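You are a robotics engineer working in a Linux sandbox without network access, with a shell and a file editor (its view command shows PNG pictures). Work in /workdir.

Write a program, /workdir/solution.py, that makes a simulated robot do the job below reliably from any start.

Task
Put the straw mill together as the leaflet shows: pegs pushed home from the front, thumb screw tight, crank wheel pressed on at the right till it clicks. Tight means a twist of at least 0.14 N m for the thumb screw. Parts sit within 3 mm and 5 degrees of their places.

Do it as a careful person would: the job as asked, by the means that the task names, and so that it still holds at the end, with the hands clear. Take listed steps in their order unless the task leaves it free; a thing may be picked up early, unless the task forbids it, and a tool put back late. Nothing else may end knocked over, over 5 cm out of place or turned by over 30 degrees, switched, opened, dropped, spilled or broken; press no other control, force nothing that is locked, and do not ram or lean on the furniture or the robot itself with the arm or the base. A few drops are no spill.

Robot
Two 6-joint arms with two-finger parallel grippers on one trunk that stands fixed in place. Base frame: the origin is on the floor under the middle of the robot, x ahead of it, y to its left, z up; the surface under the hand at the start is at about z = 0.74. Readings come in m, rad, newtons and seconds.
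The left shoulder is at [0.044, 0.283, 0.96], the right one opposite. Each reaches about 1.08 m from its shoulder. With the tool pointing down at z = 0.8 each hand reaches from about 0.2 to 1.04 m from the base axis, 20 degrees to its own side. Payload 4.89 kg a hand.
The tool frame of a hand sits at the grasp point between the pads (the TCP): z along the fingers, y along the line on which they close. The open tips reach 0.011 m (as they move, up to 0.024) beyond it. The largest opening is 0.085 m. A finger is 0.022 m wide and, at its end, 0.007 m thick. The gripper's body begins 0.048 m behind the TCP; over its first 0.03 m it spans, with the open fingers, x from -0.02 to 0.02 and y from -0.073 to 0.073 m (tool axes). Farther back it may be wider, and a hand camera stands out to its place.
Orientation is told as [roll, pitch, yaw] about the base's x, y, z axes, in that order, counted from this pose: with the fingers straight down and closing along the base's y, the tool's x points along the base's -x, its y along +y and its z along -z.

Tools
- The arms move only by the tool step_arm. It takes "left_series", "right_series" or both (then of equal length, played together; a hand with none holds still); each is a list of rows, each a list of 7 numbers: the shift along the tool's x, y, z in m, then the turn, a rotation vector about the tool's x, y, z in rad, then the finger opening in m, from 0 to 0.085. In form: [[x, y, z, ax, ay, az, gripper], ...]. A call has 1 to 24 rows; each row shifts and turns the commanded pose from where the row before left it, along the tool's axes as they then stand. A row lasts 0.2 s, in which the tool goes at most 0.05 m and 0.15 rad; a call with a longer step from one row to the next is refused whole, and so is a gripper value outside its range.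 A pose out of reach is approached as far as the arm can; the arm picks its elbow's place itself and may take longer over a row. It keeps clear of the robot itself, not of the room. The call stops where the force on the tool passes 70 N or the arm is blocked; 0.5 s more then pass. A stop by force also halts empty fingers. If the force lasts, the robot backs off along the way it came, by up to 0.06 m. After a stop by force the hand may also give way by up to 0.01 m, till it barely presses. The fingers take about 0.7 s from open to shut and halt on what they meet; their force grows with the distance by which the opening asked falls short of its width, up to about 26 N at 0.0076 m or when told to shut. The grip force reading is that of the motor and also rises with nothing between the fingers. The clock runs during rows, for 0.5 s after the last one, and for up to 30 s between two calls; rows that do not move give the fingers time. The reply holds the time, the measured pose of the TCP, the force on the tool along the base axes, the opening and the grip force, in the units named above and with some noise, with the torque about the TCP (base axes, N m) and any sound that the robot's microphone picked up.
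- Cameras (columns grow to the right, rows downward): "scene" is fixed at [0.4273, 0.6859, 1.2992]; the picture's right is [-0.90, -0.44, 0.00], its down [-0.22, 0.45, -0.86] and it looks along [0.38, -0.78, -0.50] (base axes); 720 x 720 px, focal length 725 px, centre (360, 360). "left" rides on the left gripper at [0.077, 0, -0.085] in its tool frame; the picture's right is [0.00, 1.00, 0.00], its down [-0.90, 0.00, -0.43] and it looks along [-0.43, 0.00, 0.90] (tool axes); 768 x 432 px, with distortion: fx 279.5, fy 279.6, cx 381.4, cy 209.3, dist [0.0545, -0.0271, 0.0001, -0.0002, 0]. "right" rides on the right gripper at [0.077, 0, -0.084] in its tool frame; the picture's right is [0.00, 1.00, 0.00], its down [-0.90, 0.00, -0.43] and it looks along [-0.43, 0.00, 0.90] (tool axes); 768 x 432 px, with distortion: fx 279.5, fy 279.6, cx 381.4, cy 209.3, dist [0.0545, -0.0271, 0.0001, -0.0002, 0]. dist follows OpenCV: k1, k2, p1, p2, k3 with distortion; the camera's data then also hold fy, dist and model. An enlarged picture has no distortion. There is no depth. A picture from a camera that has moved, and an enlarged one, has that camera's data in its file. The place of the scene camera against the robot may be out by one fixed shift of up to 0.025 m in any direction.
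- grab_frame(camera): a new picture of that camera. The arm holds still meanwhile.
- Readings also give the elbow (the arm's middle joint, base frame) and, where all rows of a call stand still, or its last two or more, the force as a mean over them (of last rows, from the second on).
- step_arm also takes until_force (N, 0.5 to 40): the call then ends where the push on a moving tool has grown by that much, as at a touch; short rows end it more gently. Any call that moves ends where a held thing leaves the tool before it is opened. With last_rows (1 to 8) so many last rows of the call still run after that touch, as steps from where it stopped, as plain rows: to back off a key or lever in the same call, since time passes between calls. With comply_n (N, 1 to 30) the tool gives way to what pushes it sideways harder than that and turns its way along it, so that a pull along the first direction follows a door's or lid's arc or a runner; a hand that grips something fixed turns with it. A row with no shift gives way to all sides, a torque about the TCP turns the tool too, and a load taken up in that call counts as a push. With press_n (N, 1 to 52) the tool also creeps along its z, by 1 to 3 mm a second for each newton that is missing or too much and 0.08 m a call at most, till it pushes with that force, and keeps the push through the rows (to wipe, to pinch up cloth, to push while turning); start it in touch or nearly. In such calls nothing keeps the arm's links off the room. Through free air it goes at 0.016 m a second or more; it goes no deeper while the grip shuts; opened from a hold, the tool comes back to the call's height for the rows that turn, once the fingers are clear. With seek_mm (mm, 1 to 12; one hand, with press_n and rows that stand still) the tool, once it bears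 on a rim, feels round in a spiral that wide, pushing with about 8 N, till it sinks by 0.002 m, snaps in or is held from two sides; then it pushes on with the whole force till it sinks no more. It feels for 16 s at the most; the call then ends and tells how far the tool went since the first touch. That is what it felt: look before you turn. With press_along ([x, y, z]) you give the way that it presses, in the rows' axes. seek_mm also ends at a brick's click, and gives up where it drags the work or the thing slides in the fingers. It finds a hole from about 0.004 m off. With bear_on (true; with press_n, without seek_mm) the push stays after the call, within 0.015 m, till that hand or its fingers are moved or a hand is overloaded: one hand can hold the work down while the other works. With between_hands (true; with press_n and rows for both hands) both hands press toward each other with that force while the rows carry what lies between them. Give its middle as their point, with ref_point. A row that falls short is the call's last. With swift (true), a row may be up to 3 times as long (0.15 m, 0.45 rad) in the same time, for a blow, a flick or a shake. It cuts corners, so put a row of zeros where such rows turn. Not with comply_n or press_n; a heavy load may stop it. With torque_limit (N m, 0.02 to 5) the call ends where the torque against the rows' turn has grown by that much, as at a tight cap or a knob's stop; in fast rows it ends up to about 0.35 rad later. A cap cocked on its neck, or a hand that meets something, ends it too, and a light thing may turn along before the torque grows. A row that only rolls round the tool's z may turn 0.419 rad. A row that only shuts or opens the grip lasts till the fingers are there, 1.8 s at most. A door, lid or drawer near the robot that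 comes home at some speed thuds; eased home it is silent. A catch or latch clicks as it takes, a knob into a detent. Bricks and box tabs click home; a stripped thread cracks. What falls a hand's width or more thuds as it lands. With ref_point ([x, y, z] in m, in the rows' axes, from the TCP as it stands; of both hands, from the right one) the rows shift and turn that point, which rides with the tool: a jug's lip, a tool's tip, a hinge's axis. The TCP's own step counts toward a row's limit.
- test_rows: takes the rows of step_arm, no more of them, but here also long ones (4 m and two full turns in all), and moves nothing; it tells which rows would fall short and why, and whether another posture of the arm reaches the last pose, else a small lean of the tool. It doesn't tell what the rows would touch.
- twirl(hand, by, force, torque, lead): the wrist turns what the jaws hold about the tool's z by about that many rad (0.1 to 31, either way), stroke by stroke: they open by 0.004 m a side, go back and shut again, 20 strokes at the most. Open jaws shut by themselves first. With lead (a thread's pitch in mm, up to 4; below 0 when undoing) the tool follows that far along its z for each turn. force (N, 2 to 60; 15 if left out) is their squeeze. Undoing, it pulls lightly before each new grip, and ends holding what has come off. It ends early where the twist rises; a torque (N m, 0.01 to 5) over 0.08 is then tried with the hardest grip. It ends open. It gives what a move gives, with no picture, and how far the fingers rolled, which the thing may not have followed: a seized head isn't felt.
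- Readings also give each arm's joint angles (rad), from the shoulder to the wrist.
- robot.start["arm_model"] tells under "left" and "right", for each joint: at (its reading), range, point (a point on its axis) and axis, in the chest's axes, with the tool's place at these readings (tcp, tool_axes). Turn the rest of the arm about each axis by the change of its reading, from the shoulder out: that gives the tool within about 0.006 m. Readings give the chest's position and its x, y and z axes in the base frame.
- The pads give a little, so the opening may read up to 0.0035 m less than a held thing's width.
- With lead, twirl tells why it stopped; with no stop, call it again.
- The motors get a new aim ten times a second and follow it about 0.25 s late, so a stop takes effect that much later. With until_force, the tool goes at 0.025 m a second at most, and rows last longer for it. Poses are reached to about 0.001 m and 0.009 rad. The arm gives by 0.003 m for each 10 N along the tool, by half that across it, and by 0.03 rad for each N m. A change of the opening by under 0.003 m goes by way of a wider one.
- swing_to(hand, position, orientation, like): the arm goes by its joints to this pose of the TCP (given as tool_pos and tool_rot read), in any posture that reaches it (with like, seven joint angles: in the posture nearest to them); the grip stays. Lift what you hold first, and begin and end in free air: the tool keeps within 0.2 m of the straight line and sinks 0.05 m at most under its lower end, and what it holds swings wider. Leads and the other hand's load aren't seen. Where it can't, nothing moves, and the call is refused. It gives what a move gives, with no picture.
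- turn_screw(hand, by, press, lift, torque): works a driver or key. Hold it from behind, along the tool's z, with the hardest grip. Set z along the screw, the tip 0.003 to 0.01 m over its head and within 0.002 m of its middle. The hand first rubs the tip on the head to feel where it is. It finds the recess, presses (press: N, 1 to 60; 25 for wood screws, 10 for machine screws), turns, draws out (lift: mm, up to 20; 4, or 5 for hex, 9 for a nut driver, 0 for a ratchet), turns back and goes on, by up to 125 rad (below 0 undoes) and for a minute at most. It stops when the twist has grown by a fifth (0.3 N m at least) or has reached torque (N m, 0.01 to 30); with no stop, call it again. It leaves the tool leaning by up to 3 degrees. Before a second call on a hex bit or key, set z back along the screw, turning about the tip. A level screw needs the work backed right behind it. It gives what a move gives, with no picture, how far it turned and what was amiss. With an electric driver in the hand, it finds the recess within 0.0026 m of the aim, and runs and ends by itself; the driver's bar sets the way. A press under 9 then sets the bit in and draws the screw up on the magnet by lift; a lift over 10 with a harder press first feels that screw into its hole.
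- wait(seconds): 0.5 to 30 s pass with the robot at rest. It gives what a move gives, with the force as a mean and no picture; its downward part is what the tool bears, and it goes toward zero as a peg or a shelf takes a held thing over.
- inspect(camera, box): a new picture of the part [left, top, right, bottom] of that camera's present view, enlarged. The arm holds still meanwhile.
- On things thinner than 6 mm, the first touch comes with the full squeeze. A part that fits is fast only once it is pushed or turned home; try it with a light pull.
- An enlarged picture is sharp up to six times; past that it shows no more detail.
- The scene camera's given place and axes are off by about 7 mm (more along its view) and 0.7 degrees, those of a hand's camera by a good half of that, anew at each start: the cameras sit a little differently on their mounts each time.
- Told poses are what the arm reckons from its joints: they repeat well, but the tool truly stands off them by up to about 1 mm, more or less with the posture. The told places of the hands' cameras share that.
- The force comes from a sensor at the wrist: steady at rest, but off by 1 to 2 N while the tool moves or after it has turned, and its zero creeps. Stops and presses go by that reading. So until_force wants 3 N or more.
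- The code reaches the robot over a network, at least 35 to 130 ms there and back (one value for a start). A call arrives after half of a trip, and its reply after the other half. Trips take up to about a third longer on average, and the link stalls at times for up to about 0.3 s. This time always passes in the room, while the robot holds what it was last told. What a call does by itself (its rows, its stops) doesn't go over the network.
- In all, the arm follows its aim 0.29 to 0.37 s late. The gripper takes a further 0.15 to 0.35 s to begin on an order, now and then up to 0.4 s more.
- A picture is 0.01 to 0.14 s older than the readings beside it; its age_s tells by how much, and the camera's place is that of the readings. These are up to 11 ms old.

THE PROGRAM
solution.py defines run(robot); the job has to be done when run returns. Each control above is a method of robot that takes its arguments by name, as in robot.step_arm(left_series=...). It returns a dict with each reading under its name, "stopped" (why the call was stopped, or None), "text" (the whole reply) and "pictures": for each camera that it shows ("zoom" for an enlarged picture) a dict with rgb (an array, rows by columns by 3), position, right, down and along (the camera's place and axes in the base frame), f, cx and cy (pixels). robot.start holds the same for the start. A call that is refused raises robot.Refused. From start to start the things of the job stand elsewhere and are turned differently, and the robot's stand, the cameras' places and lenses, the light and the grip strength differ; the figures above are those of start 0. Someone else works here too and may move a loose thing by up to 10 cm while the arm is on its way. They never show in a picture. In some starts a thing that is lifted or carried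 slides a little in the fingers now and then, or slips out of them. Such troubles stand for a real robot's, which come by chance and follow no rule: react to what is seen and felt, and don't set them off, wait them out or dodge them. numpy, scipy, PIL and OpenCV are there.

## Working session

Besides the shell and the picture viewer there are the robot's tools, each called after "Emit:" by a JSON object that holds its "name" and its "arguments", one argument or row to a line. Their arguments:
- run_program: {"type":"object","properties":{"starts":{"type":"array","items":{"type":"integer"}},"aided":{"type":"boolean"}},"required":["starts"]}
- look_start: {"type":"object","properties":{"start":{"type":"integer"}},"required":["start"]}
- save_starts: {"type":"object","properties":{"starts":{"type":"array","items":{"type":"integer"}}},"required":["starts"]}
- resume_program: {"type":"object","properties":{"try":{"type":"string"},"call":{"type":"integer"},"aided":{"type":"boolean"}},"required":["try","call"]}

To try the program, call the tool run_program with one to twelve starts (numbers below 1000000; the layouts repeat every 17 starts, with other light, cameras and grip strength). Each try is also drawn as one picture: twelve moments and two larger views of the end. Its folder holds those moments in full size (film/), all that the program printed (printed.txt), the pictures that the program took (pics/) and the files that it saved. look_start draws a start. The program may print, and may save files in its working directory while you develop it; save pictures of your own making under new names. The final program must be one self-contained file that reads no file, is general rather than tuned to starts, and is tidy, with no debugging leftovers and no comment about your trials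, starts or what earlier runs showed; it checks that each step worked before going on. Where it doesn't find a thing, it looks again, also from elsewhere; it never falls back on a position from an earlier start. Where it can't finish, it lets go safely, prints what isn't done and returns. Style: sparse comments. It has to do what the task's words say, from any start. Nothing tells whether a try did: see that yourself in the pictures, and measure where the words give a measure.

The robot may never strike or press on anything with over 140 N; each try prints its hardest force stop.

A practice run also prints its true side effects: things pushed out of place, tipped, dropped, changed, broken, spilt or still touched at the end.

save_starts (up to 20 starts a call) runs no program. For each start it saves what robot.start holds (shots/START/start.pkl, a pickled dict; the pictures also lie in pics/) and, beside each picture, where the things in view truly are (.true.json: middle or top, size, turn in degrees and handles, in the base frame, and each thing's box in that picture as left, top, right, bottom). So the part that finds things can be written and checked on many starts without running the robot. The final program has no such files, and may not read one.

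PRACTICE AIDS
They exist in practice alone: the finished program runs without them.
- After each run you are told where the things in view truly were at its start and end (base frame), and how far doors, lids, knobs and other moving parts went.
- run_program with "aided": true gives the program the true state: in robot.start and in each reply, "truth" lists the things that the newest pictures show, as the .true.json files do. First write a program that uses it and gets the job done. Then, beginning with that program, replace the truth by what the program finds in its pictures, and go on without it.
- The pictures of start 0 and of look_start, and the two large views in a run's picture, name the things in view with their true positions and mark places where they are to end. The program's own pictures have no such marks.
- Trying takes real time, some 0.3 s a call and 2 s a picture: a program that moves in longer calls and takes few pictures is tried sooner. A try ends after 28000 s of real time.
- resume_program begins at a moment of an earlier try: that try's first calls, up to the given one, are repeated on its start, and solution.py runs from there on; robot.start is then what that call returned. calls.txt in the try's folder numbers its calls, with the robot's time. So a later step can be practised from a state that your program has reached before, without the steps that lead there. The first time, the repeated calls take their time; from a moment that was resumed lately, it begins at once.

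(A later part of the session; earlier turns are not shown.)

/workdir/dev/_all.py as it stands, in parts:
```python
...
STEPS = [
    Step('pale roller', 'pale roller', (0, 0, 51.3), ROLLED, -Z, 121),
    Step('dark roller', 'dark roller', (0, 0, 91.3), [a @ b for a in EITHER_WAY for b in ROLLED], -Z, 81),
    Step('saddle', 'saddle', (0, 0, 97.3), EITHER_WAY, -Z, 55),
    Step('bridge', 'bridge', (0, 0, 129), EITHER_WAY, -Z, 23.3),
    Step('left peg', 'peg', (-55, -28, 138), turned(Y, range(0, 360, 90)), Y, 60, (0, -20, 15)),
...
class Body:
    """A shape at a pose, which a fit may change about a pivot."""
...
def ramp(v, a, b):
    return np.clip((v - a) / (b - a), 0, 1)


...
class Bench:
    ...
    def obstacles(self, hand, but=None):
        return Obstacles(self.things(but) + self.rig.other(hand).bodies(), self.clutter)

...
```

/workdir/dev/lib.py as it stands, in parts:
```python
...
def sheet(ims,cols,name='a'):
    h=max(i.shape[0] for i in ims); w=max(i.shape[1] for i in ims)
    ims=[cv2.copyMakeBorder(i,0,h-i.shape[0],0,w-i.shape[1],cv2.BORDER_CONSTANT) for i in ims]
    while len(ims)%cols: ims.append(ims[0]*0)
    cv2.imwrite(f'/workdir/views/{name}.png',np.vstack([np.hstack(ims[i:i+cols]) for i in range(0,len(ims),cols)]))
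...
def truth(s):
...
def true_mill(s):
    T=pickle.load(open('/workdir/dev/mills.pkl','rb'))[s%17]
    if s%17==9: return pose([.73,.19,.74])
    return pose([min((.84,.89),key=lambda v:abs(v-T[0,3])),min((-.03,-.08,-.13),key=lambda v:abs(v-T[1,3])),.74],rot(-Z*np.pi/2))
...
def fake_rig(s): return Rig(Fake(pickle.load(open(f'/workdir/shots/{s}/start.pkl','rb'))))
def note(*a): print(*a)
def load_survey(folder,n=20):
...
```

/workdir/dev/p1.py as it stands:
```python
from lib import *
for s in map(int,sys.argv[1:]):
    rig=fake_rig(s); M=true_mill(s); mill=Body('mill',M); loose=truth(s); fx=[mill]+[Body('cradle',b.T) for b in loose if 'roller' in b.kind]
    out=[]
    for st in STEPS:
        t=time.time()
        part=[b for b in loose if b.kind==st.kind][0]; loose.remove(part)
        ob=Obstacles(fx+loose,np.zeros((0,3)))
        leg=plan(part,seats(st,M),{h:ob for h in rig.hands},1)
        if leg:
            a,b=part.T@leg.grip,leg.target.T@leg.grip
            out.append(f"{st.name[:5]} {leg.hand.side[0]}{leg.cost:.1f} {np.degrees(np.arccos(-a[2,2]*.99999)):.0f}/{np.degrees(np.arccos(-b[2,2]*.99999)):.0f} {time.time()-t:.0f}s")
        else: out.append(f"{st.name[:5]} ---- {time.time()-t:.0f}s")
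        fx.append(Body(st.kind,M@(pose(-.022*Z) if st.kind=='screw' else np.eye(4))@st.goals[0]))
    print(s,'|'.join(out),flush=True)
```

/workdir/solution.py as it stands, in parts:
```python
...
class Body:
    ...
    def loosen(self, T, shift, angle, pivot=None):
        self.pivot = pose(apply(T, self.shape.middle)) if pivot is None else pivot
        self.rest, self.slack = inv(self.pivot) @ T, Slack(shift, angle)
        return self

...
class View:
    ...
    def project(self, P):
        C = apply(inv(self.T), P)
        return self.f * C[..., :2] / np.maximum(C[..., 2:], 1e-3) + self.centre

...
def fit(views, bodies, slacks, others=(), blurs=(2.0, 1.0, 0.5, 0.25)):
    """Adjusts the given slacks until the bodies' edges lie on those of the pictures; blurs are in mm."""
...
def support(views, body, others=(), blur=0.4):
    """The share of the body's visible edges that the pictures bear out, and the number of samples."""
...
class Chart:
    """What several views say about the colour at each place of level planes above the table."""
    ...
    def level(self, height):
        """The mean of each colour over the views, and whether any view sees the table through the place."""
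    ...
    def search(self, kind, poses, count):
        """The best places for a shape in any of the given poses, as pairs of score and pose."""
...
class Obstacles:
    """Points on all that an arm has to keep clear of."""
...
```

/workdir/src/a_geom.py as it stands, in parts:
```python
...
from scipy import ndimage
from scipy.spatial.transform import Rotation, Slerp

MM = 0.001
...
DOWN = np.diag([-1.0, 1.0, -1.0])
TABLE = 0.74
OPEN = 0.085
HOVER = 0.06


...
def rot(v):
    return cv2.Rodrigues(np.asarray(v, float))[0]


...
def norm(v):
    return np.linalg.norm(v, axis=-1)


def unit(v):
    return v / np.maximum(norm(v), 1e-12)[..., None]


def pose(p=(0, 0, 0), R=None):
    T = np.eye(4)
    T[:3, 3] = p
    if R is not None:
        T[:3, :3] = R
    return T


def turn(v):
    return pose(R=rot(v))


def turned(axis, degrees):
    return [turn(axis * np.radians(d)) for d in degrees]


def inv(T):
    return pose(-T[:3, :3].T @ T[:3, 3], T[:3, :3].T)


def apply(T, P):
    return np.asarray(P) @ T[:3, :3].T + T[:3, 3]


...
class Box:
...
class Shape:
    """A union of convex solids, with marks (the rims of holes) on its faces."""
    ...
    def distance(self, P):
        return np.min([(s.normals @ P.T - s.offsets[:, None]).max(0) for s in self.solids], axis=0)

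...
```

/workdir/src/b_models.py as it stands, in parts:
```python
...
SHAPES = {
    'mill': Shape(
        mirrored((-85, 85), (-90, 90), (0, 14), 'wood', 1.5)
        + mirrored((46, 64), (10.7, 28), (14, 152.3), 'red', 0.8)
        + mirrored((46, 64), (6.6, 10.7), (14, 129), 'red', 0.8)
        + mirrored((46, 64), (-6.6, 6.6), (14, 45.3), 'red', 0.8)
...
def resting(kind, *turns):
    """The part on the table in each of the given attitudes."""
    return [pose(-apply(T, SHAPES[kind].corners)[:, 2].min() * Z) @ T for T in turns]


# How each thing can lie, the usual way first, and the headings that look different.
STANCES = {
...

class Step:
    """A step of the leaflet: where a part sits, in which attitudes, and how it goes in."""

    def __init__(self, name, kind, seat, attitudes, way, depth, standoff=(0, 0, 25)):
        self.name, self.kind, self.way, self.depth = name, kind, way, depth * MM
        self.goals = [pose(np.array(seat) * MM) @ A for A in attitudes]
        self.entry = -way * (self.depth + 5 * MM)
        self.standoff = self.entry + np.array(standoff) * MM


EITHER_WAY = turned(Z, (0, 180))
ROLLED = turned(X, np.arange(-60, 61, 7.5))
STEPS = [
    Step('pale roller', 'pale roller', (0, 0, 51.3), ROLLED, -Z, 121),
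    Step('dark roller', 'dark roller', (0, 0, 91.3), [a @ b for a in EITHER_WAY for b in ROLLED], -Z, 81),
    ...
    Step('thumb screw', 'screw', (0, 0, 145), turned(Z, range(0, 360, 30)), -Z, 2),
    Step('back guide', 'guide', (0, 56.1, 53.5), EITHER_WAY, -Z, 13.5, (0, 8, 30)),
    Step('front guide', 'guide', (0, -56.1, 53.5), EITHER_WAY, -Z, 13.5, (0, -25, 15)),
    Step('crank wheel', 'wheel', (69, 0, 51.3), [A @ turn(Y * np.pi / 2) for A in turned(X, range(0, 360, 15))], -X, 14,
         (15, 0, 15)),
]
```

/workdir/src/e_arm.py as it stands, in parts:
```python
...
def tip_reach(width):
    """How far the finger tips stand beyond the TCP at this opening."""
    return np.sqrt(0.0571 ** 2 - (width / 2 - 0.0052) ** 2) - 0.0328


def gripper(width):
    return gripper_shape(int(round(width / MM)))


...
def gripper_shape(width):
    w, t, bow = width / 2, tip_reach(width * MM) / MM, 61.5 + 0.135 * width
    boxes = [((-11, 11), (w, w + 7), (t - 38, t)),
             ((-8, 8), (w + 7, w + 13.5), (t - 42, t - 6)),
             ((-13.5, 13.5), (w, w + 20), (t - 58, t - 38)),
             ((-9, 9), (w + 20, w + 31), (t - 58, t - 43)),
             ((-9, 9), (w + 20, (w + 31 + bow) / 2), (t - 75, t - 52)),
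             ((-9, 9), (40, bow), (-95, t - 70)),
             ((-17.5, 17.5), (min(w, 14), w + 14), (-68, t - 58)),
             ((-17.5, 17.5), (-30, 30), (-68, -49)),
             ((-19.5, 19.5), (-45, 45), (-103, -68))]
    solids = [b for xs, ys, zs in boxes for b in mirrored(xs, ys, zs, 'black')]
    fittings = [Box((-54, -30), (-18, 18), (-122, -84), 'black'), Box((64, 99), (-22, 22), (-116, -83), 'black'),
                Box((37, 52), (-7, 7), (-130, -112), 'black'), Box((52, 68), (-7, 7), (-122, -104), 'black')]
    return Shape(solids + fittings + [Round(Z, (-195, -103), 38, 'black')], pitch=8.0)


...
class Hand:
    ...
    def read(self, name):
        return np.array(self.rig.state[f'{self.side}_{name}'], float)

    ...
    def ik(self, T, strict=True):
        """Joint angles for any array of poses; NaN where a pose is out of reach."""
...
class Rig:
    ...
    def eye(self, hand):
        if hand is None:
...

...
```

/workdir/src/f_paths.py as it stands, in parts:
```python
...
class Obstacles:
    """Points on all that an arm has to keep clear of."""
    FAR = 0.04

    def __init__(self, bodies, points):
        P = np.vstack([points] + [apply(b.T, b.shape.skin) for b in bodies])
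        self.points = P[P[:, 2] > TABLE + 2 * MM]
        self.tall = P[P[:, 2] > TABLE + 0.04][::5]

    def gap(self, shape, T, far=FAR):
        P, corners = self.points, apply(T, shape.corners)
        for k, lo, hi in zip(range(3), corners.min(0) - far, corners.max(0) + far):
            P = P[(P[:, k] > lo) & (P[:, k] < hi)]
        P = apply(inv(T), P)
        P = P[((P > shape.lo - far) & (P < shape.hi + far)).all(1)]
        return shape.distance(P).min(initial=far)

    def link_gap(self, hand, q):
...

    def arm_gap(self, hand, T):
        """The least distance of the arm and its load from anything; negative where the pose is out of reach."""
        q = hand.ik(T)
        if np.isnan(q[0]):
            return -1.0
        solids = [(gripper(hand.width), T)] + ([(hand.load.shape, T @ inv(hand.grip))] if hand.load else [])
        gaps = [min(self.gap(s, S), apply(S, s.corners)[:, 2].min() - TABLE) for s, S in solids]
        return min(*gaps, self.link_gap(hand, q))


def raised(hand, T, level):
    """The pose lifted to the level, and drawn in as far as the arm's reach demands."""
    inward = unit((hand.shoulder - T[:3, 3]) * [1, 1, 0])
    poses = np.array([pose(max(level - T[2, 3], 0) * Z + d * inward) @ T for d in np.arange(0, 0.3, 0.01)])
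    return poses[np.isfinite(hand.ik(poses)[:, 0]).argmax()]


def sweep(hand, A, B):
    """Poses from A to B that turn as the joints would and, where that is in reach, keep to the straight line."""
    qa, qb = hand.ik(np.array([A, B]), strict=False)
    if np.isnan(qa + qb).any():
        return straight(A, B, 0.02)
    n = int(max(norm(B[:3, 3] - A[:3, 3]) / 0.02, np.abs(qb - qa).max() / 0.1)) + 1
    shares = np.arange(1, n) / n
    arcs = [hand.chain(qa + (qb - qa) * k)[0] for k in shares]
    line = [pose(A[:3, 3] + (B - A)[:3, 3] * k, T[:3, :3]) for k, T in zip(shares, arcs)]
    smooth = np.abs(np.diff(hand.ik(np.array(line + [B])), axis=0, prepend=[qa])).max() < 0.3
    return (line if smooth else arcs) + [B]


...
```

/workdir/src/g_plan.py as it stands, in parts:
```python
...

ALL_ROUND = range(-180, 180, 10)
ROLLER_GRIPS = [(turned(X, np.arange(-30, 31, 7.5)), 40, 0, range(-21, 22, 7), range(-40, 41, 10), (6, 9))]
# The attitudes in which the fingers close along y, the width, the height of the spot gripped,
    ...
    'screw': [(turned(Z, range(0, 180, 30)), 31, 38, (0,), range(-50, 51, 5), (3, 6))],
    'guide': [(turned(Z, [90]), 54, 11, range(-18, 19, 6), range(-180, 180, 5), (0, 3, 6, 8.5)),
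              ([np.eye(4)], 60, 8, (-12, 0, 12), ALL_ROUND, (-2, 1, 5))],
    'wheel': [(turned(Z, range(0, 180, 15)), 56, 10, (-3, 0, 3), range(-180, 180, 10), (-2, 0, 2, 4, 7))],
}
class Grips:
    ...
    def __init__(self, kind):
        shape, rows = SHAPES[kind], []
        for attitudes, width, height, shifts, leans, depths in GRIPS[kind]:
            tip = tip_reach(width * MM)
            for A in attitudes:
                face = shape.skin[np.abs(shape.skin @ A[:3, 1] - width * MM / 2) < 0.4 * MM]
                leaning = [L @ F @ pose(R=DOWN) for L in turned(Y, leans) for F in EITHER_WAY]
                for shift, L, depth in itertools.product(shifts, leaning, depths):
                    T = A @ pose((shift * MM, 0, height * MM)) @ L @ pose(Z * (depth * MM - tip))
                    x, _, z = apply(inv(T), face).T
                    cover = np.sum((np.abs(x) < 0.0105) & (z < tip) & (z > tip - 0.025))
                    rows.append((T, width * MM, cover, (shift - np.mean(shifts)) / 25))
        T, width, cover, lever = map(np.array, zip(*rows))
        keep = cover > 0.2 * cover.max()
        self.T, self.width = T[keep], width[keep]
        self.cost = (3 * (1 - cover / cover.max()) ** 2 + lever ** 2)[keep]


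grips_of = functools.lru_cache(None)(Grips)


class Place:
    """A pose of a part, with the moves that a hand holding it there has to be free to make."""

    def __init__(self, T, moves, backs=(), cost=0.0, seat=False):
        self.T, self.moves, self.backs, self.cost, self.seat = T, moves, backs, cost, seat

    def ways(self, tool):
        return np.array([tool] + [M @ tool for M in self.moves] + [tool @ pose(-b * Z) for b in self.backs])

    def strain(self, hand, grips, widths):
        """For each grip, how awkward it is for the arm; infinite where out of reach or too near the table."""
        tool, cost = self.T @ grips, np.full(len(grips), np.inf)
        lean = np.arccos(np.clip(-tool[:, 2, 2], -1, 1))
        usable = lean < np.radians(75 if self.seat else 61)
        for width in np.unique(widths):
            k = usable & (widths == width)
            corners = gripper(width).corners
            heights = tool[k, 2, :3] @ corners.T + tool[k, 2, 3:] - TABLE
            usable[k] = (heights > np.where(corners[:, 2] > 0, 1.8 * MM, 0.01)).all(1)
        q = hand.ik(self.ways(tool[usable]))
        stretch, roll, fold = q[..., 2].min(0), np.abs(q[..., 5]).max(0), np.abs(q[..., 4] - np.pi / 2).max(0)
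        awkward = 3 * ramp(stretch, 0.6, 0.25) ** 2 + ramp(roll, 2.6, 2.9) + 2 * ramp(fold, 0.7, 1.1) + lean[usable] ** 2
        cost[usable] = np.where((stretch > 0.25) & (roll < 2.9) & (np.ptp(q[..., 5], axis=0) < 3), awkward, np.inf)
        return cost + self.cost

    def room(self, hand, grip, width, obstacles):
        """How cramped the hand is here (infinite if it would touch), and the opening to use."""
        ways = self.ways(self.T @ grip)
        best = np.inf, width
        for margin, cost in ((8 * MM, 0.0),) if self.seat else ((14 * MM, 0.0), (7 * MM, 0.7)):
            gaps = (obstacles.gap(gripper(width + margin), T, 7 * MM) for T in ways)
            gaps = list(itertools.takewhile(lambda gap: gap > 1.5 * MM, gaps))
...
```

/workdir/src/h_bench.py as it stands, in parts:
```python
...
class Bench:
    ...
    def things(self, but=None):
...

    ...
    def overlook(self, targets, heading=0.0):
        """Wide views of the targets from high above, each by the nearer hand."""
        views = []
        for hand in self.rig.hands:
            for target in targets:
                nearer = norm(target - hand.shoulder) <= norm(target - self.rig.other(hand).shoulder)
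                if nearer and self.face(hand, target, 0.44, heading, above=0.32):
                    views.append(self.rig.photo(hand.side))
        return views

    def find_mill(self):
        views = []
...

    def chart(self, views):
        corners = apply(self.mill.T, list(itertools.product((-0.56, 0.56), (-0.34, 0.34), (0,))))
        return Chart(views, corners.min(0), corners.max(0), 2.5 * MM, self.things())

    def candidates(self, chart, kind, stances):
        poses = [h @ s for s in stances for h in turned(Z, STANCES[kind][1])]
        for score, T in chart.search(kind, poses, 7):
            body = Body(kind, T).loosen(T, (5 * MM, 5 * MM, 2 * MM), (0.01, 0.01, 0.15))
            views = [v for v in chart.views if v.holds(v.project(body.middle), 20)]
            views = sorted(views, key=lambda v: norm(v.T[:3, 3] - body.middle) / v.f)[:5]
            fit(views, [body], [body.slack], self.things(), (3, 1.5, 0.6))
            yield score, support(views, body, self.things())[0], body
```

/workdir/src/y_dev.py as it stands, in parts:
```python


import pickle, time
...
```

View /workdir/views/a.png

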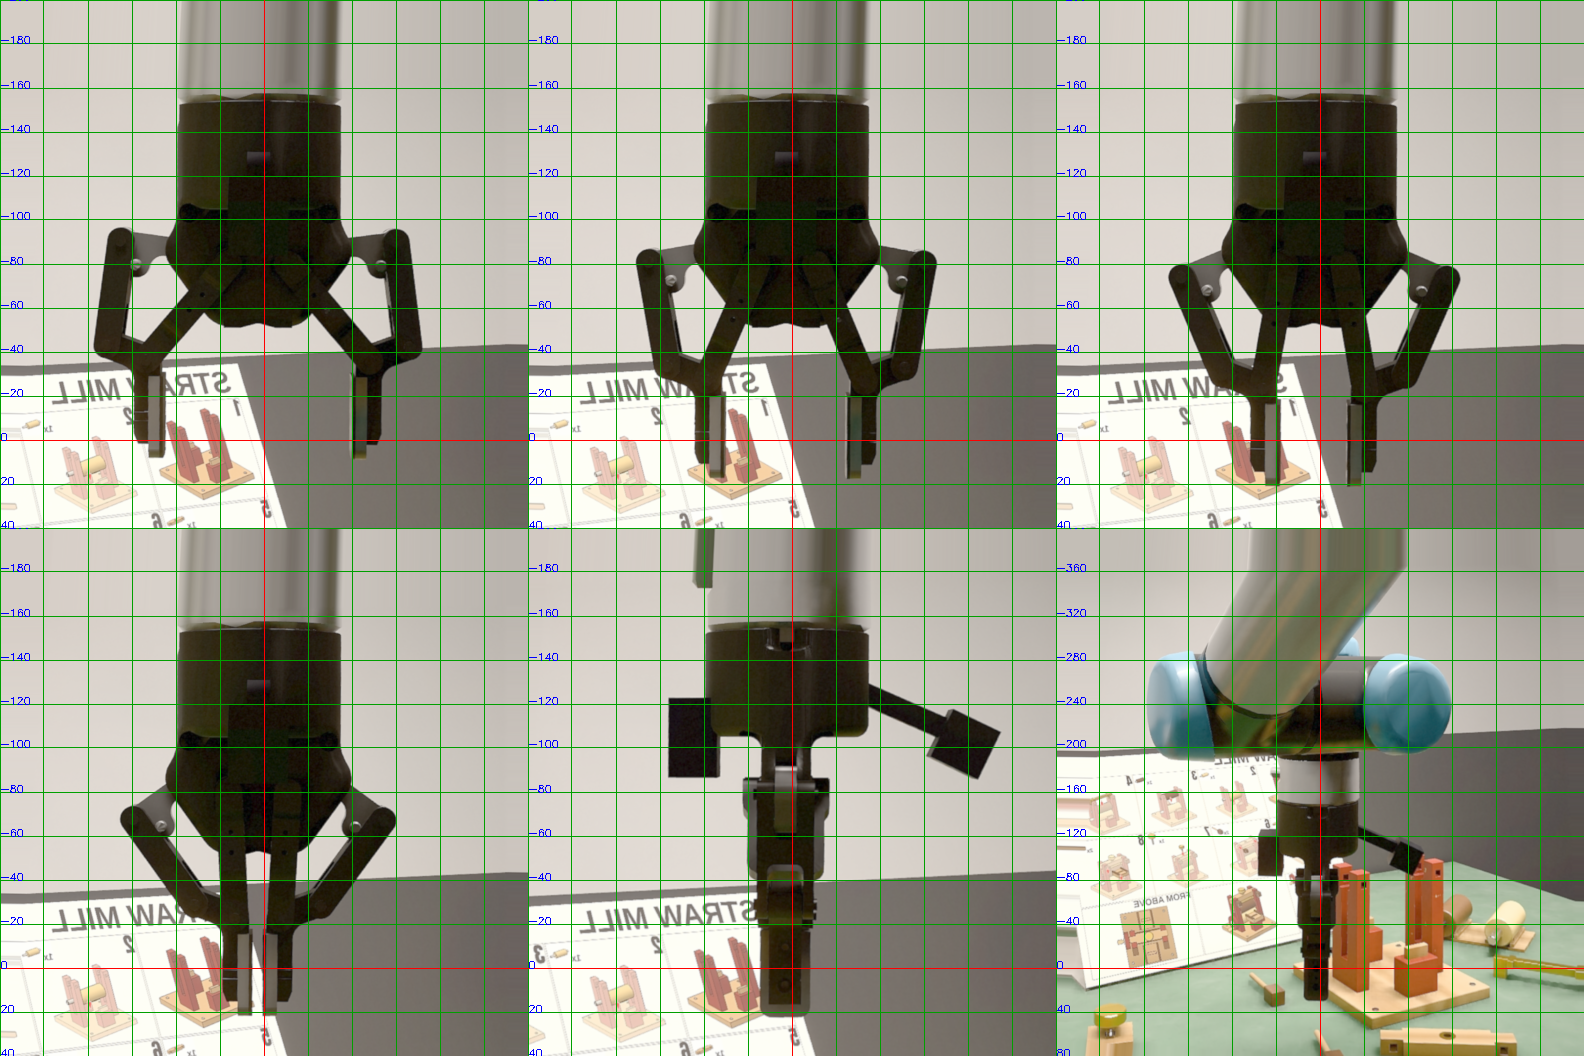

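```bash
cd /workdir && python - <<'E'
p='/workdir/src/e_arm.py'; s=open(p).read()
a=s.index("    fittings = ["); b=s.index("    return Shape(solids + fittings")
s=s[:a]+"""    fittings = [((-54, -30), 18, (-122, -84)), ((37, 52), 7, (-128, -112)), ((52, 65), 7, (-122, -105)),
                ((64, 76), 22, (-116, -89)), ((76, 99), 22, (-116, -83))]
    solids += [Box(xs, (-y, y), zs, 'black') for xs, y, zs in fittings]
"""+s[b:].replace("solids + fittings +","solids +")
open(p,'w').write(s)
E
cd dev; cat > p2.py <<'E'
from lib import *
B=[Body('mill',np.eye(4))]+[Body(st.kind,(pose(-.022*Z) if st.kind=='screw' else np.eye(4))@st.goals[0]) for st in STEPS[:7]]
P=np.vstack([apply(b.T,b.shape.skin) for b in B]); g=gripper(.062)
h=fake_rig(8).hands[0]; h.limits[2,0]=0.03; M=true_mill(8)
for flip in (0,180):
 for lean in (5,10,15,20,25):
  o=[]
  for sh in (0,6,12,18,24):
    T=pose((0,.0561+sh*MM,.0535+.011))@turn(X*np.radians(lean))@turn(Z*np.radians(90+flip))@pose(R=DOWN)@pose(Z*(.000-tip_reach(.054)))
    Q=apply(inv(T),P); d=[(s.normals@Q.T-s.offsets[:,None]).max(0).min() for s in g.solids]
    o.append(f'{min(d)*1000:5.1f}#{np.argmin(d):2d} q{h.ik(M@T)[2]:4.2f},{h.ik(M@pose(.02*Z)@T)[2]:4.2f}')
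  print(flip,lean,*o)
E
python p2.py
```

```text
0 5   1.0#15 q nan, nan   0.2#19 q nan, nan  -0.3#19 q nan, nan  -4.6#20 q nan, nan  -7.4#20 q nan, nan
0 10   1.0#13 q nan, nan   1.0#15 q nan, nan  -1.4#19 q nan, nan  -5.9#19 q nan, nan  -5.9#19 q nan, nan
0 15  -6.6#15 q0.37,0.34  -0.8#15 q0.29,0.25   1.0#13 q0.17,0.10   0.7#19 q nan, nan  -4.4#19 q nan, nan
0 20 -15.2#15 q0.57,0.55 -10.4#15 q0.52,0.50  -4.8#15 q0.46,0.44   0.3#21 q0.40,0.38  -2.7#18 q0.32,0.30
0 25 -17.5#15 q0.70,0.69 -16.6#15 q0.66,0.65 -12.5#15 q0.62,0.61  -8.1#15 q0.57,0.56  -5.0#21 q0.52,0.51
180 5  -3.3#16 q nan, nan  -3.3#16 q nan, nan  -3.3#16 q nan, nan  -3.3#16 q nan, nan   1.4#16 q nan, nan
180 10  -8.1#16 q nan, nan  -8.2#16 q nan, nan  -8.1#16 q nan, nan  -8.1#16 q nan, nan  -6.9#16 q nan, nan
180 15 -11.7#16 q0.37,0.34 -11.9#16 q0.29,0.25 -11.9#16 q0.17,0.10 -11.8#16 q nan, nan -11.8#16 q nan, nan
180 20 -15.2#15 q0.57,0.55 -10.4#15 q0.52,0.50 -11.7#16 q0.46,0.44 -11.8#16 q0.40,0.38 -11.9#16 q0.32,0.30
180 25 -17.5#15 q0.70,0.69 -16.6#15 q0.66,0.65 -12.5#15 q0.62,0.61 -12.0#16 q0.57,0.56 -11.8#16 q0.52,0.51
```

```bash
cd /workdir && python - <<'E'
p='/workdir/src/g_plan.py'; s=open(p).read()
s=s[:s.index("        T, width, cover, lever = map")]
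s=s.replace("ROLLER_GRIPS = [(turned(X, np.arange(-30, 31, 7.5)), 40, 0, range(-21, 22, 7), range(-40, 41, 10), (6, 9))]","ROLLER_GRIPS = [(turned(X, range(-30, 31, 6)), 40, 0, range(-21, 22, 7), range(-35, 36, 7), (6, 9))]")
s=s.replace("range(-18, 19, 6), range(-180, 180, 5), (0, 3, 6, 8.5))","range(-20, 21, 5), range(-180, 180, 4), (-2, 1, 4, 6.5, 8.5))")
s+='''        T, width, cover, lever = map(np.array, zip(*rows))
        keep = cover > 0.2 * cover.max()
        self.T, self.width, self.inverse = T[keep], width[keep], np.linalg.inv(T[keep])
        self.cost = (3 * (1 - cover / cover.max()) ** 2 + lever ** 2)[keep]
        self.groups = [(w, self.width == w) for w in np.unique(self.width)]

    def cramp(self, point, margin, back=0.0):
        """For each grip, the cost of the hand's nearness to a point in the part's frame."""
        local, gap = self.inverse[:, :3] @ np.r_[point, 1] + back * Z, np.empty(len(self.T))
        for width, k in self.groups:
            gap[k] = gripper(width + margin).distance(local[k])
        return np.where(gap > TIGHT, 3 * ramp(gap, ROOMY, TIGHT) ** 2, np.inf)


grips_of = functools.lru_cache(None)(Grips)


class Place:
    """A pose of a part, with the moves that a hand holding it there has to be free to make."""

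    def __init__(self, T, moves, margin, cost, short=None):
        self.T, self.moves, self.margin, self.cost = T, moves, margin, cost
        self.seat, self.short = short is not None, short

    def ways(self, tool):
        return np.array([M @ tool @ pose(-back * Z) for M, back in self.moves])

    def strain(self, hands, grips):
        """For each hand and grip, how awkward it is; infinite where out of reach or too near the table."""
        tool, cost = self.T @ grips.T, np.full((len(hands), len(grips.T)), np.inf, np.float32)
        lean = np.arccos(np.clip(-tool[:, 2, 2], -1, 1))
        usable = lean < np.radians(75 if self.seat else 61)
        for width, group in grips.groups:
            k, corners = usable & group, gripper(width).corners
            heights = tool[k, 2, :3] @ corners.T + tool[k, 2, 3:] - TABLE
            usable[k] = (heights > np.where(corners[:, 2] > 0, 1.8 * MM, 0.01)).all(1)
        ways = self.ways(tool[usable])
        for hand, row in zip(hands, cost):
            q = hand.ik(ways)
            stretch, roll, fold = q[..., 2].min(0), np.abs(q[..., 5]).max(0), np.abs(q[..., 4] - np.pi / 2).max(0)
            awkward = 3 * ramp(stretch, 0.6, 0.25) ** 2 + ramp(roll, 2.6, 2.9) + 2 * ramp(fold, 0.7, 1.1)
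            possible = (stretch > 0.25) & (roll < 2.9) & (np.ptp(q[..., 5], axis=0) < 3)
            row[usable] = np.where(possible, awkward + lean[usable] ** 2 + self.cost, np.inf)
        return cost


def on_table(T, cost=0.0, margin=14 * MM):
    moves = [(pose(up * Z), back) for up, back in ((0, 0), (0.02, 0), (LIFT, 0), (0, 0.025), (0, HOVER))]
    return Place(T, moves, margin, cost)


def seats(step, mill):
    """The places at which to let go of a part; one that slides down by itself may be let go a little short."""
    R, places = mill[:3, :3], []
    for short in np.array(step.shorts) * MM:
        shifts = np.linspace(-step.way * short, step.entry, int(step.depth / 0.02) + 2)
        moves = [(pose(R @ (d - shifts[0])), 0) for d in (*shifts, step.standoff)]
        if step.kind == 'screw':
            moves += [(mill @ A @ inv(mill), 0) for A in turned(Z, (-30, -60, -90))]
        for G in step.goals:
            knob_up = 0.5 * (1 + G[2, 0]) if step.kind == 'wheel' else 0.0
            places.append(Place(mill @ pose(shifts[0]) @ G, moves, 8 * MM, knob_up + 300 * short, short))
    return places


Leg = collections.namedtuple('Leg', 'hand grip width opening target cost')


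class Planner:
    """Finds the hands, grips and stops on the table that bring a part to a seat. Room is checked only as needed."""

    def __init__(self, hands, part, targets, obstacles):
        self.hands, self.part, self.obstacles, self.grips = hands, part, obstacles, grips_of(part.kind)
        self.places = [on_table(part.T), on_table(part.T, 0.7, 7 * MM)] + targets
        self.strain = np.array([p.strain(hands, self.grips) for p in self.places])
        self.cramp = np.zeros_like(self.strain[:, :1])
        self.hold = self.grips.cost.astype(np.float32)
        self.checked = set()

    def check(self, index, h, k):
        """Checks one hold. The nearest point found counts against all other grips as well."""
        self.checked.add((index, h, k))
        place, grips = self.places[index], self.grips
        ways, shape = place.ways(place.T @ grips.T[k]), gripper(grips.width[k] + place.margin)
        own = self.part.shape.skin
        own = own[gripper(grips.width[k] + 6 * MM).distance(apply(grips.inverse[k], own)).argmin()]
        self.hold[np.isinf(grips.cramp(own, 6 * MM))] = np.inf
        nearest = [self.obstacles.nearest(shape, T, ROOMY) for T in ways]
        (gap, point), (M, back) = min(zip(nearest, place.moves), key=lambda pair: pair[0][0])
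        for other, row, strain in zip(self.places, self.cramp, self.strain):
            if gap < ROOMY and other.moves is place.moves and strain.min() < np.inf:
                row[:] = np.maximum(row, grips.cramp(apply(inv(M @ other.T), point), place.margin, back))
        hand = self.hands[h]
        if gap > TIGHT and min(self.obstacles.link_gap(hand, q) for q in hand.ik(ways)) < 0.012:
            self.strain[index, h, norm(grips.T[:, :3, 2] - grips.T[k, :3, 2]) < 0.01] = np.inf

    def cheapest(self, legs):
        """The cost of the best way, and its holds (place, hand, grip) in order, as far as is known by now."""
        cost, is_seat = self.strain + self.cramp, np.array([p.seat for p in self.places])
        reached, stages, ends = np.where(np.arange(len(cost)) < 2, 0, np.inf).astype(np.float32), [], []
        for _ in range(legs):
            live = np.isfinite(reached)
            carried = (reached[live, None, None] + cost[live]).min(0, initial=np.inf) + self.hold
            stages.append((reached, carried))
            placed = (carried + cost).min((1, 2))
            ends.append(np.where(is_seat, placed, np.inf))
            reached = np.where(is_seat, np.inf, placed)
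        last, place = np.unravel_index(np.argmin(ends), (legs, len(cost)))
        total, holds = ends[last][place], []
        for reached, carried in stages[last::-1]:
            h, k = np.unravel_index((carried + cost[place]).argmin(), carried.shape)
            source = (reached + cost[:, h, k]).argmin()
            holds, place = [(source, h, k), (place, h, k)] + holds, source
        return total, holds

    def first_leg(self, legs):
        for _ in range(1500):
            total, holds = self.cheapest(legs)
            if total == np.inf:
                break
            if self.checked.issuperset(holds):
                (source, h, k), (target, _, _) = holds[:2]
                width = self.grips.width[k]
                return Leg(self.hands[h], self.grips.T[k], width, width + self.places[source].margin,
                           self.places[target], total)
            for hold in set(holds) - self.checked:
                self.check(*hold)
        return None
'''
s=s.replace("ALL_ROUND = ","TIGHT, ROOMY = 1.5 * MM, 7 * MM\nHOVER, LIFT = 0.06, 0.04\nALL_ROUND = ",1)
open(p,'w').write(s)
p='/workdir/src/a_geom.py'; s=open(p).read(); s=s.replace("\nHOVER = 0.06",""); open(p,'w').write(s)
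p='/workdir/src/f_paths.py'; s=open(p).read()
s=s.replace("""    FAR = 0.04
""","").replace("""    def gap(self, shape, T, far=FAR):
""",'''    def nearest(self, shape, T, far=0.04):
        """The distance of the point nearest to the shape, and that point."""
''').replace("""        P = apply(inv(T), P)
        P = P[((P > shape.lo - far) & (P < shape.hi + far)).all(1)]
        return shape.distance(P).min(initial=far)
""","""        gaps = shape.distance(apply(inv(T), P))
        return (gaps.min(), P[gaps.argmin()]) if (gaps < far).any() else (far, None)
""").replace("self.gap(s, S)","self.nearest(s, S)[0]")
a=s.index("def raised"); b=s.index("def sweep")
s=s[:a]+'''def raised(hand, T, level):
    """The pose lifted to the level; as far as the arm's reach demands, it leans outward and is drawn in."""
    if level <= T[2, 3]:
        return T
    out, place = unit((T[:3, 3] - hand.shoulder) * [1, 1, 0]), np.r_[T[:2, 3], level]
    poses = np.array([pose(place - out * 0.01 * max(k - 8, 0), rot(np.cross(out, Z) * 0.025 * min(k, 8)) @ T[:3, :3])
                      for k in range(40)])
    return poses[(hand.ik(poses)[:, 2] > 0.3).argmax()]


'''+s[b:]
open(p,'w').write(s)
p='/workdir/src/b_models.py'; s=open(p).read()
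s=s.replace("standoff=(0, 0, 25)):","standoff=(0, 0, 20), shorts=(0,)):").replace("self.depth = name, kind, way, depth * MM","self.depth, self.shorts = name, kind, way, depth * MM, shorts")
s=s.replace("ROLLED = turned(X, np.arange(-60, 61, 7.5))","ROLLED = turned(X, range(-54, 55, 6))").replace("ROLLED, -Z, 121)","ROLLED, -Z, 121, shorts=(0, 4))").replace("13.5, (0, 8, 30))","13.5, (0, 0, 8), (0, 4, 8))")
open(p,'w').write(s)
E
cd dev; sed -i 's/leg=plan(part,seats(st,M),{h:ob for h in rig.hands},1)/leg=Planner(rig.hands,part,seats(st,M),ob).first_leg(1)/; s/{leg.cost:.1f} /{leg.cost:.1f}{"^"*int(leg.target.short*250+.1)} /; s/"^"/'"'^'"'/; s/st.name\[:5\]/st.name[:2]/g' p1.py
(OMP_NUM_THREADS=1 python p1.py 0 1 2 3 4 5 6 7 8 > o1.txt 2>&1 &  OMP_NUM_THREADS=1 python p1.py 9 10 11 12 13 14 15 16 > o2.txt 2>&1; wait); cat o1.txt o2.txt | sed 's/ [01]s//g'
```

```text
0 pa l0.9 7/9 2s|da l0.8 18/12|sa l2.4 20/20|br r1.1 20/20|le r0.6 0/0|ri r0.6 0/0|th r0.0 5/5|ba r4.3^^ 8/8|fr l0.5 12/12|cr r3.1 50/40
1 pa r0.8 9/7|da l0.1 0/18|sa l3.4 30/30|br r0.9 20/20|le r0.6 0/0|ri r0.6 0/0|th r0.0 5/5|ba ----|fr ----|cr r2.9 50/40
2 pa l1.5 7/14 2s|da l0.1 7/14|sa r1.0 0/0|br r0.1 0/0|le r1.3 0/0|ri r0.6 0/0|th r0.0 5/5|ba r3.2 4/4|fr l0.5 12/12|cr r2.7 50/40
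3 pa r3.4 24/6 2s|da l0.7 15/33|sa r1.9 10/10|br r3.4 40/40|le r1.6 0/0|ri r0.6 0/0|th r0.1 10/10|ba r5.2^^ 12/12|fr l0.6 16/16|cr r3.1 50/40
4 pa l4.2^ 9/19 2s|da l2.7 24/30|sa r2.5 20/20|br r0.9 20/20|le r0.7 0/0|ri r0.9 0/0|th r0.1 15/15|ba ----|fr l0.5 12/12|cr r3.0 50/40
5 pa r1.0 15/14|da l0.3 9/25|sa r1.0 0/0|br r0.1 0/0|le r0.6 0/0|ri r0.6 0/0|th r0.0 5/5|ba ----|fr l0.5 12/12|cr r3.0 50/40
6 pa r2.4 18/14 2s|da l0.5 9/31|sa r1.9 10/10|br r6.2 50/50|le r1.5 0/0|ri r0.6 0/0|th r0.1 10/10|ba ----|fr r0.5 12/12|cr r2.7 50/40
7 pa l1.5 7/14 2s|da l0.1 7/14|sa r1.0 0/0|br r0.1 0/0|le r0.6 0/0|ri r0.6 0/0|th r0.0 5/5|ba ----|fr l1.3 36/36|cr r2.7 50/40
8 pa r1.8 15/15 2s|da l0.1 7/19|sa r3.5 30/30|br ----|le r1.3 10/10|ri r0.6 0/0|th r0.3 20/20|ba ----|fr l0.5 12/12|cr r3.2 50/40
9 pa l0.6 7/7 2s|da l0.0 0/0|sa l1.0 0/0|br l0.1 0/0|le l2.8 10/10|ri l0.6 0/0|th l0.1 15/15|ba l0.4 12/12|fr r0.5 12/12|cr ----
10 pa l0.9 7/9 2s|da l0.1 0/12|sa r1.6 10/10|br r0.6 10/10|le r0.6 0/0|ri r0.6 0/0|th r0.0 5/5|ba l7.8^^ 12/12|fr r0.5 12/12|cr r2.7 50/40
11 pa l2.4 7/14 2s|da l0.1 7/19|sa ----|br r1.4 30/30|le r2.9 20/20|ri r0.6 0/0|th r0.3 20/20|ba ----|fr l0.5 12/12|cr r2.8 50/42
12 pa l0.9 7/9|da l0.1 0/12|sa r1.6 10/10|br r1.0 10/10|le r0.6 0/0|ri r0.6 0/0|th r0.0 5/5|ba r4.3^^ 8/8|fr l2.0 40/40|cr r2.8 50/40
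13 pa l1.6 9/14 2s|da l1.5 18/18|sa r1.6 10/10|br r0.1 0/0|le r0.6 0/0|ri r1.5 0/0|th r0.0 5/5|ba r3.9^ 4/4|fr l0.5 12/12|cr r2.9 50/40
14 pa l0.9 7/9|da l0.1 0/12|sa r1.6 10/10|br r0.5 0/0|le r1.1 0/0|ri r0.6 0/0|th r0.0 5/5|ba r4.3^^ 8/8|fr l0.5 12/12|cr r3.2 50/42
15 pa l3.8^ 9/19 2s|da l1.7 18/30|sa r2.5 20/20|br r0.9 20/20|le r0.7 0/0|ri r0.6 0/0|th r0.1 15/15|ba ----|fr r0.5 12/12|cr r2.7 50/40
16 pa l2.4 7/14 2s|da l0.1 7/19|sa r3.5 30/30|br ----|le r1.1 10/10|ri r0.6 0/0|th r0.3 20/20|ba ----|fr l0.5 12/12|cr r3.0 50/40
```

```bash
cd /workdir && python - <<'E'
p='/workdir/src/h_bench.py'; s=open(p).read()
s=s[:s.index("    def chart(self, views):")]
s+='''    def chart(self, views):
        corners = apply(self.mill.T, list(itertools.product((-0.56, 0.56), (-0.34, 0.34), (0,))))
        return Chart(views, corners.min(0), corners.max(0), 2.5 * MM, self.things())

    def candidates(self, chart, kind, stances):
        """Bodies that both the colours and the edges speak for, each with a score."""
        for score, T in chart.search(kind, [h @ s for s in stances for h in headings(kind, s)], 7):
            body = Body(kind, T).loosen(T, (5 * MM, 5 * MM, 2 * MM), (0.01, 0.01, 0.15))
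            views = [v for v in chart.views if v.holds(v.project(body.middle), 20)]
            views = sorted(views, key=lambda v: norm(v.T[:3, 3] - body.middle) / v.f)[:5]
            fit(views, [body], [body.slack], self.things(), (3, 1.5, 0.6))
            share, samples = support(views, body, self.things())
            if share > 0.68 and samples > 60 and score > 0.3:
                yield share + score / 2, body

    def find(self, views, kinds, any_stance=False):
        """Adds things of these kinds from the views, and returns the kinds that it did not find."""
        chart, missing = self.chart(views), list(kinds)
        found = [c for kind in sorted(set(kinds))
                 for c in self.candidates(chart, kind, STANCES[kind][:None if any_stance else 1])]
        for score, body in sorted(found, key=lambda c: -c[0]):
            skin = apply(body.T, body.shape.skin)
            shared = max(np.mean(b.shape.distance(apply(inv(b.T), skin)) < -MM) for b in self.things()
                         if {b.kind, body.kind} != {'screw', 'block'})
            if body.kind in missing and shared < 0.1:
                note('found', body.kind, score, body.middle * 1000)  #dbg
                missing.remove(body.kind)
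                (self.fixtures if body.kind == 'block' else self.loose).append(body)
                if 'roller' in body.kind and body.T[2, 3] > TABLE + 22.5 * MM:
                    self.fixtures.append(Body('cradle', pose((TABLE + 25 * MM - body.T[2, 3]) * Z) @ body.T))
        return missing

    def map_table(self, views):
        """Notes how far the table goes, and takes whatever else hides its green top for a low obstacle."""
        chart = self.chart(views)
        bare = ndimage.binary_opening(chart.level(0)[0][0] > 0.7, iterations=6)
        top = cv2.fillConvexPoly(np.zeros(bare.shape, np.uint8), cv2.convexHull(np.argwhere(bare)[:, ::-1]), 1)
        inland = ndimage.distance_transform_edt(top) * chart.cell
        self.spots = np.dstack([chart.grid, inland])[::8, ::8].reshape(-1, 4)
        filled, layers = inland > 0.01, []
        for height in np.arange(5, 21, 5) * MM:
            colours, bare = chart.level(height)
            filled = ndimage.binary_opening(filled & (bare < 0.4) & (colours.sum(0) > 0.5), np.ones((4, 4)))
            layers.append(chart.grid[filled] + height * Z)
        self.clutter = np.vstack(layers)

    def stations(self, part, stances, count=4):
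        """Free places to set the part down: spread out, away from the table's edge and within easy reach."""
        taken = cKDTree(Obstacles(self.things(part), self.clutter).points[::3, :2])
        spots, inland = self.spots[:, :3], self.spots[:, 3]
        room = np.minimum(taken.query(spots[:, :2])[0], inland - 0.01) - part.shape.radius
        reach = np.max([norm(spots - h.shoulder) for h in self.rig.hands], axis=0)
        cost = np.where(room > 0.012, 2 * reach + norm(spots - part.middle) - 8 * np.minimum(room, 0.04), np.inf)
        places = []
        while count and cost.min() < np.inf:
            spot, count = spots[cost.argmin()], count - 1
            cramped = 2 * ramp(room[cost.argmin()], 0.04, 0.012)
            cost[norm(spots - spot) < 0.13] = np.inf
            for T in (h @ s for s in stances for h in turned(Z, range(0, 360, 30))):
                places.append(on_table(pose(spot - apply(T, part.shape.middle) * [1, 1, 0]) @ T, 1.5 + cramped))
        return places
'''
s=s.replace("""#dbg
        return views
""","""#dbg
        self.find(views, [step.kind for step in STEPS] + ['block'])
        self.map_table(views)
""")
open(p,'w').write(s)
p='/workdir/src/b_models.py'; s=open(p).read()
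a=s.index("# How each thing can lie"); b=s.index("class Step")
s=s[:a]+'''# How each thing can lie, the usual way first.
STANCES = {
    'pale roller': resting('pale roller', np.eye(4)),
    'dark roller': resting('dark roller', np.eye(4)),
    'saddle': resting('saddle', *turned(X, (0, 90, 180))),
    'bridge': resting('bridge', *turned(X, (0, 90, 180))),
    'peg': resting('peg', np.eye(4)),
    'screw': resting('screw', *turned(X, (0, 70, 180))),
    'guide': resting('guide', *turned(X, (0, 90, 180)), *turned(Y, [90])),
    'wheel': resting('wheel', *turned(Y, (0, 90, 153))),
    'block': resting('block', np.eye(4)),
}


def headings(kind, stance):
    """Turns about the vertical that make the thing look different, close enough for a search."""
    shape = SHAPES[kind]
    same = [np.abs(shape.distance(apply(inv(stance) @ h @ stance, shape.skin))).max() < MM
            for h in turned(Z, (10, 90, 180, 360))]
    return turned(Z, range(0, (10, 90, 180, 360)[same.index(True)], 10 if shape.radius > 0.043 else 15))


'''+s[b:].replace(",\n         (15, 0, 15)),",",\n         (1, 0, 20)),")
open(p,'w').write(s)
p='/workdir/src/g_plan.py'; s=open(p).read()
s=s.replace("(-3, 0, 3), range(-180, 180, 10), (-2, 0, 2, 4, 7))","(-3, 0, 3), range(-180, 180, 10), (-2, 0, 2, 4, 7))")
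open(p,'w').write(s)
p='/workdir/src/a_geom.py'; s=open(p).read(); s=s.replace("from scipy.spatial.transform","from scipy.spatial import cKDTree\nfrom scipy.spatial.transform"); open(p,'w').write(s)
p='/workdir/src/h_bench.py'; s=open(p).read()
s=s.replace("(5 * MM, 5 * MM, 2 * MM), (0.01","5 * MM, (0.01"); open(p,'w').write(s)
E
cat src/[a-m]_*.py src/y_dev.py src/probe4.py > solution.py
cd dev; cat > p3.py <<'E'
from lib import *
import lib
lib.note=lambda *a:None
ims=[]
for f in sys.argv[2:]:
    s,b,views,scene=load_survey(f); rig=b.rig; M=b.mill.T
    miss=b.find(views[:10],[st.kind for st in STEPS]+['block']); b.map_table(views[:10])
    err=[min([norm(q.middle-c.middle) for c in b.things() if c.kind==q.kind]+[1]) for q in truth(s)]
    out=[f'miss{miss} err{max(err)*1000:.1f} cr{sum(q.kind=="cradle" for q in b.fixtures)}']
    im=np.zeros((280,450,3),np.uint8)
    for P,c in [(b.spots[b.spots[:,3]>0][:,:3],(0,120,0))]+[(apply(q.T,q.shape.skin),(255,200,100)) for q in b.things()]+[(b.clutter[b.clutter[:,2]>TABLE+z*MM],(0,10*z,255)) for z in (4,9,14,19)]:
        Q=apply(inv(M),P)/.0025; im[(140-Q[:,1]).astype(int).clip(0,279),(225+Q[:,0]).astype(int).clip(0,449)]=c
    cv2.putText(im,str(s),(5,270),0,.6,(255,255,255)); ims.append(im)
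    for st in STEPS:
        t=time.time(); legs=[]
        for part in [q for q in b.loose if q.kind==st.kind]:
            ob=Obstacles(b.things(part),b.clutter)
            leg=Planner(rig.hands,part,seats(st,M),ob).first_leg(1)
            if not leg or leg.cost>6: leg=Planner(rig.hands,part,seats(st,M)+b.stations(part,STANCES[st.kind][:1]),ob).first_leg(2)
            if not leg: leg=Planner(rig.hands,part,seats(st,M)+b.stations(part,STANCES[st.kind],2),ob).first_leg(3)
            legs.append((leg.cost if leg else 99,leg,part))
        _,leg,part=min(legs,key=lambda l:l[0]); b.loose.remove(part)
        if leg:
            p,q=part.T@leg.grip,leg.target.T@leg.grip
            if leg.cost>3.3: out.append(f"{st.name[:2]} {leg.hand.side[0]}{leg.cost:.1f}{'' if leg.target.seat else 'S'} {np.degrees(np.arccos(-p[2,2]*.99999)):.0f}/{np.degrees(np.arccos(-q[2,2]*.99999)):.0f} {time.time()-t:.0f}s")
        else: out.append(f"{st.name[:2]} ---- {time.time()-t:.0f}s")
        b.mounted.append(Body(st.kind,M@(pose(-.022*Z) if st.kind=='screw' else np.eye(4))@st.goals[0]))
    print(s,'|'.join(out),flush=True)
sheet(ims,4,sys.argv[1])
E
python p3.py a 008_start3 008_start9
```

```text
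3 miss[] err1.7 cr2|pa r3.4 19/9 2s|ri r4.1S 1/0 0s|ba r5.2 12/12 3s
9 miss['block'] err1.7 cr2|cr r7.3S 30/60 3s
```

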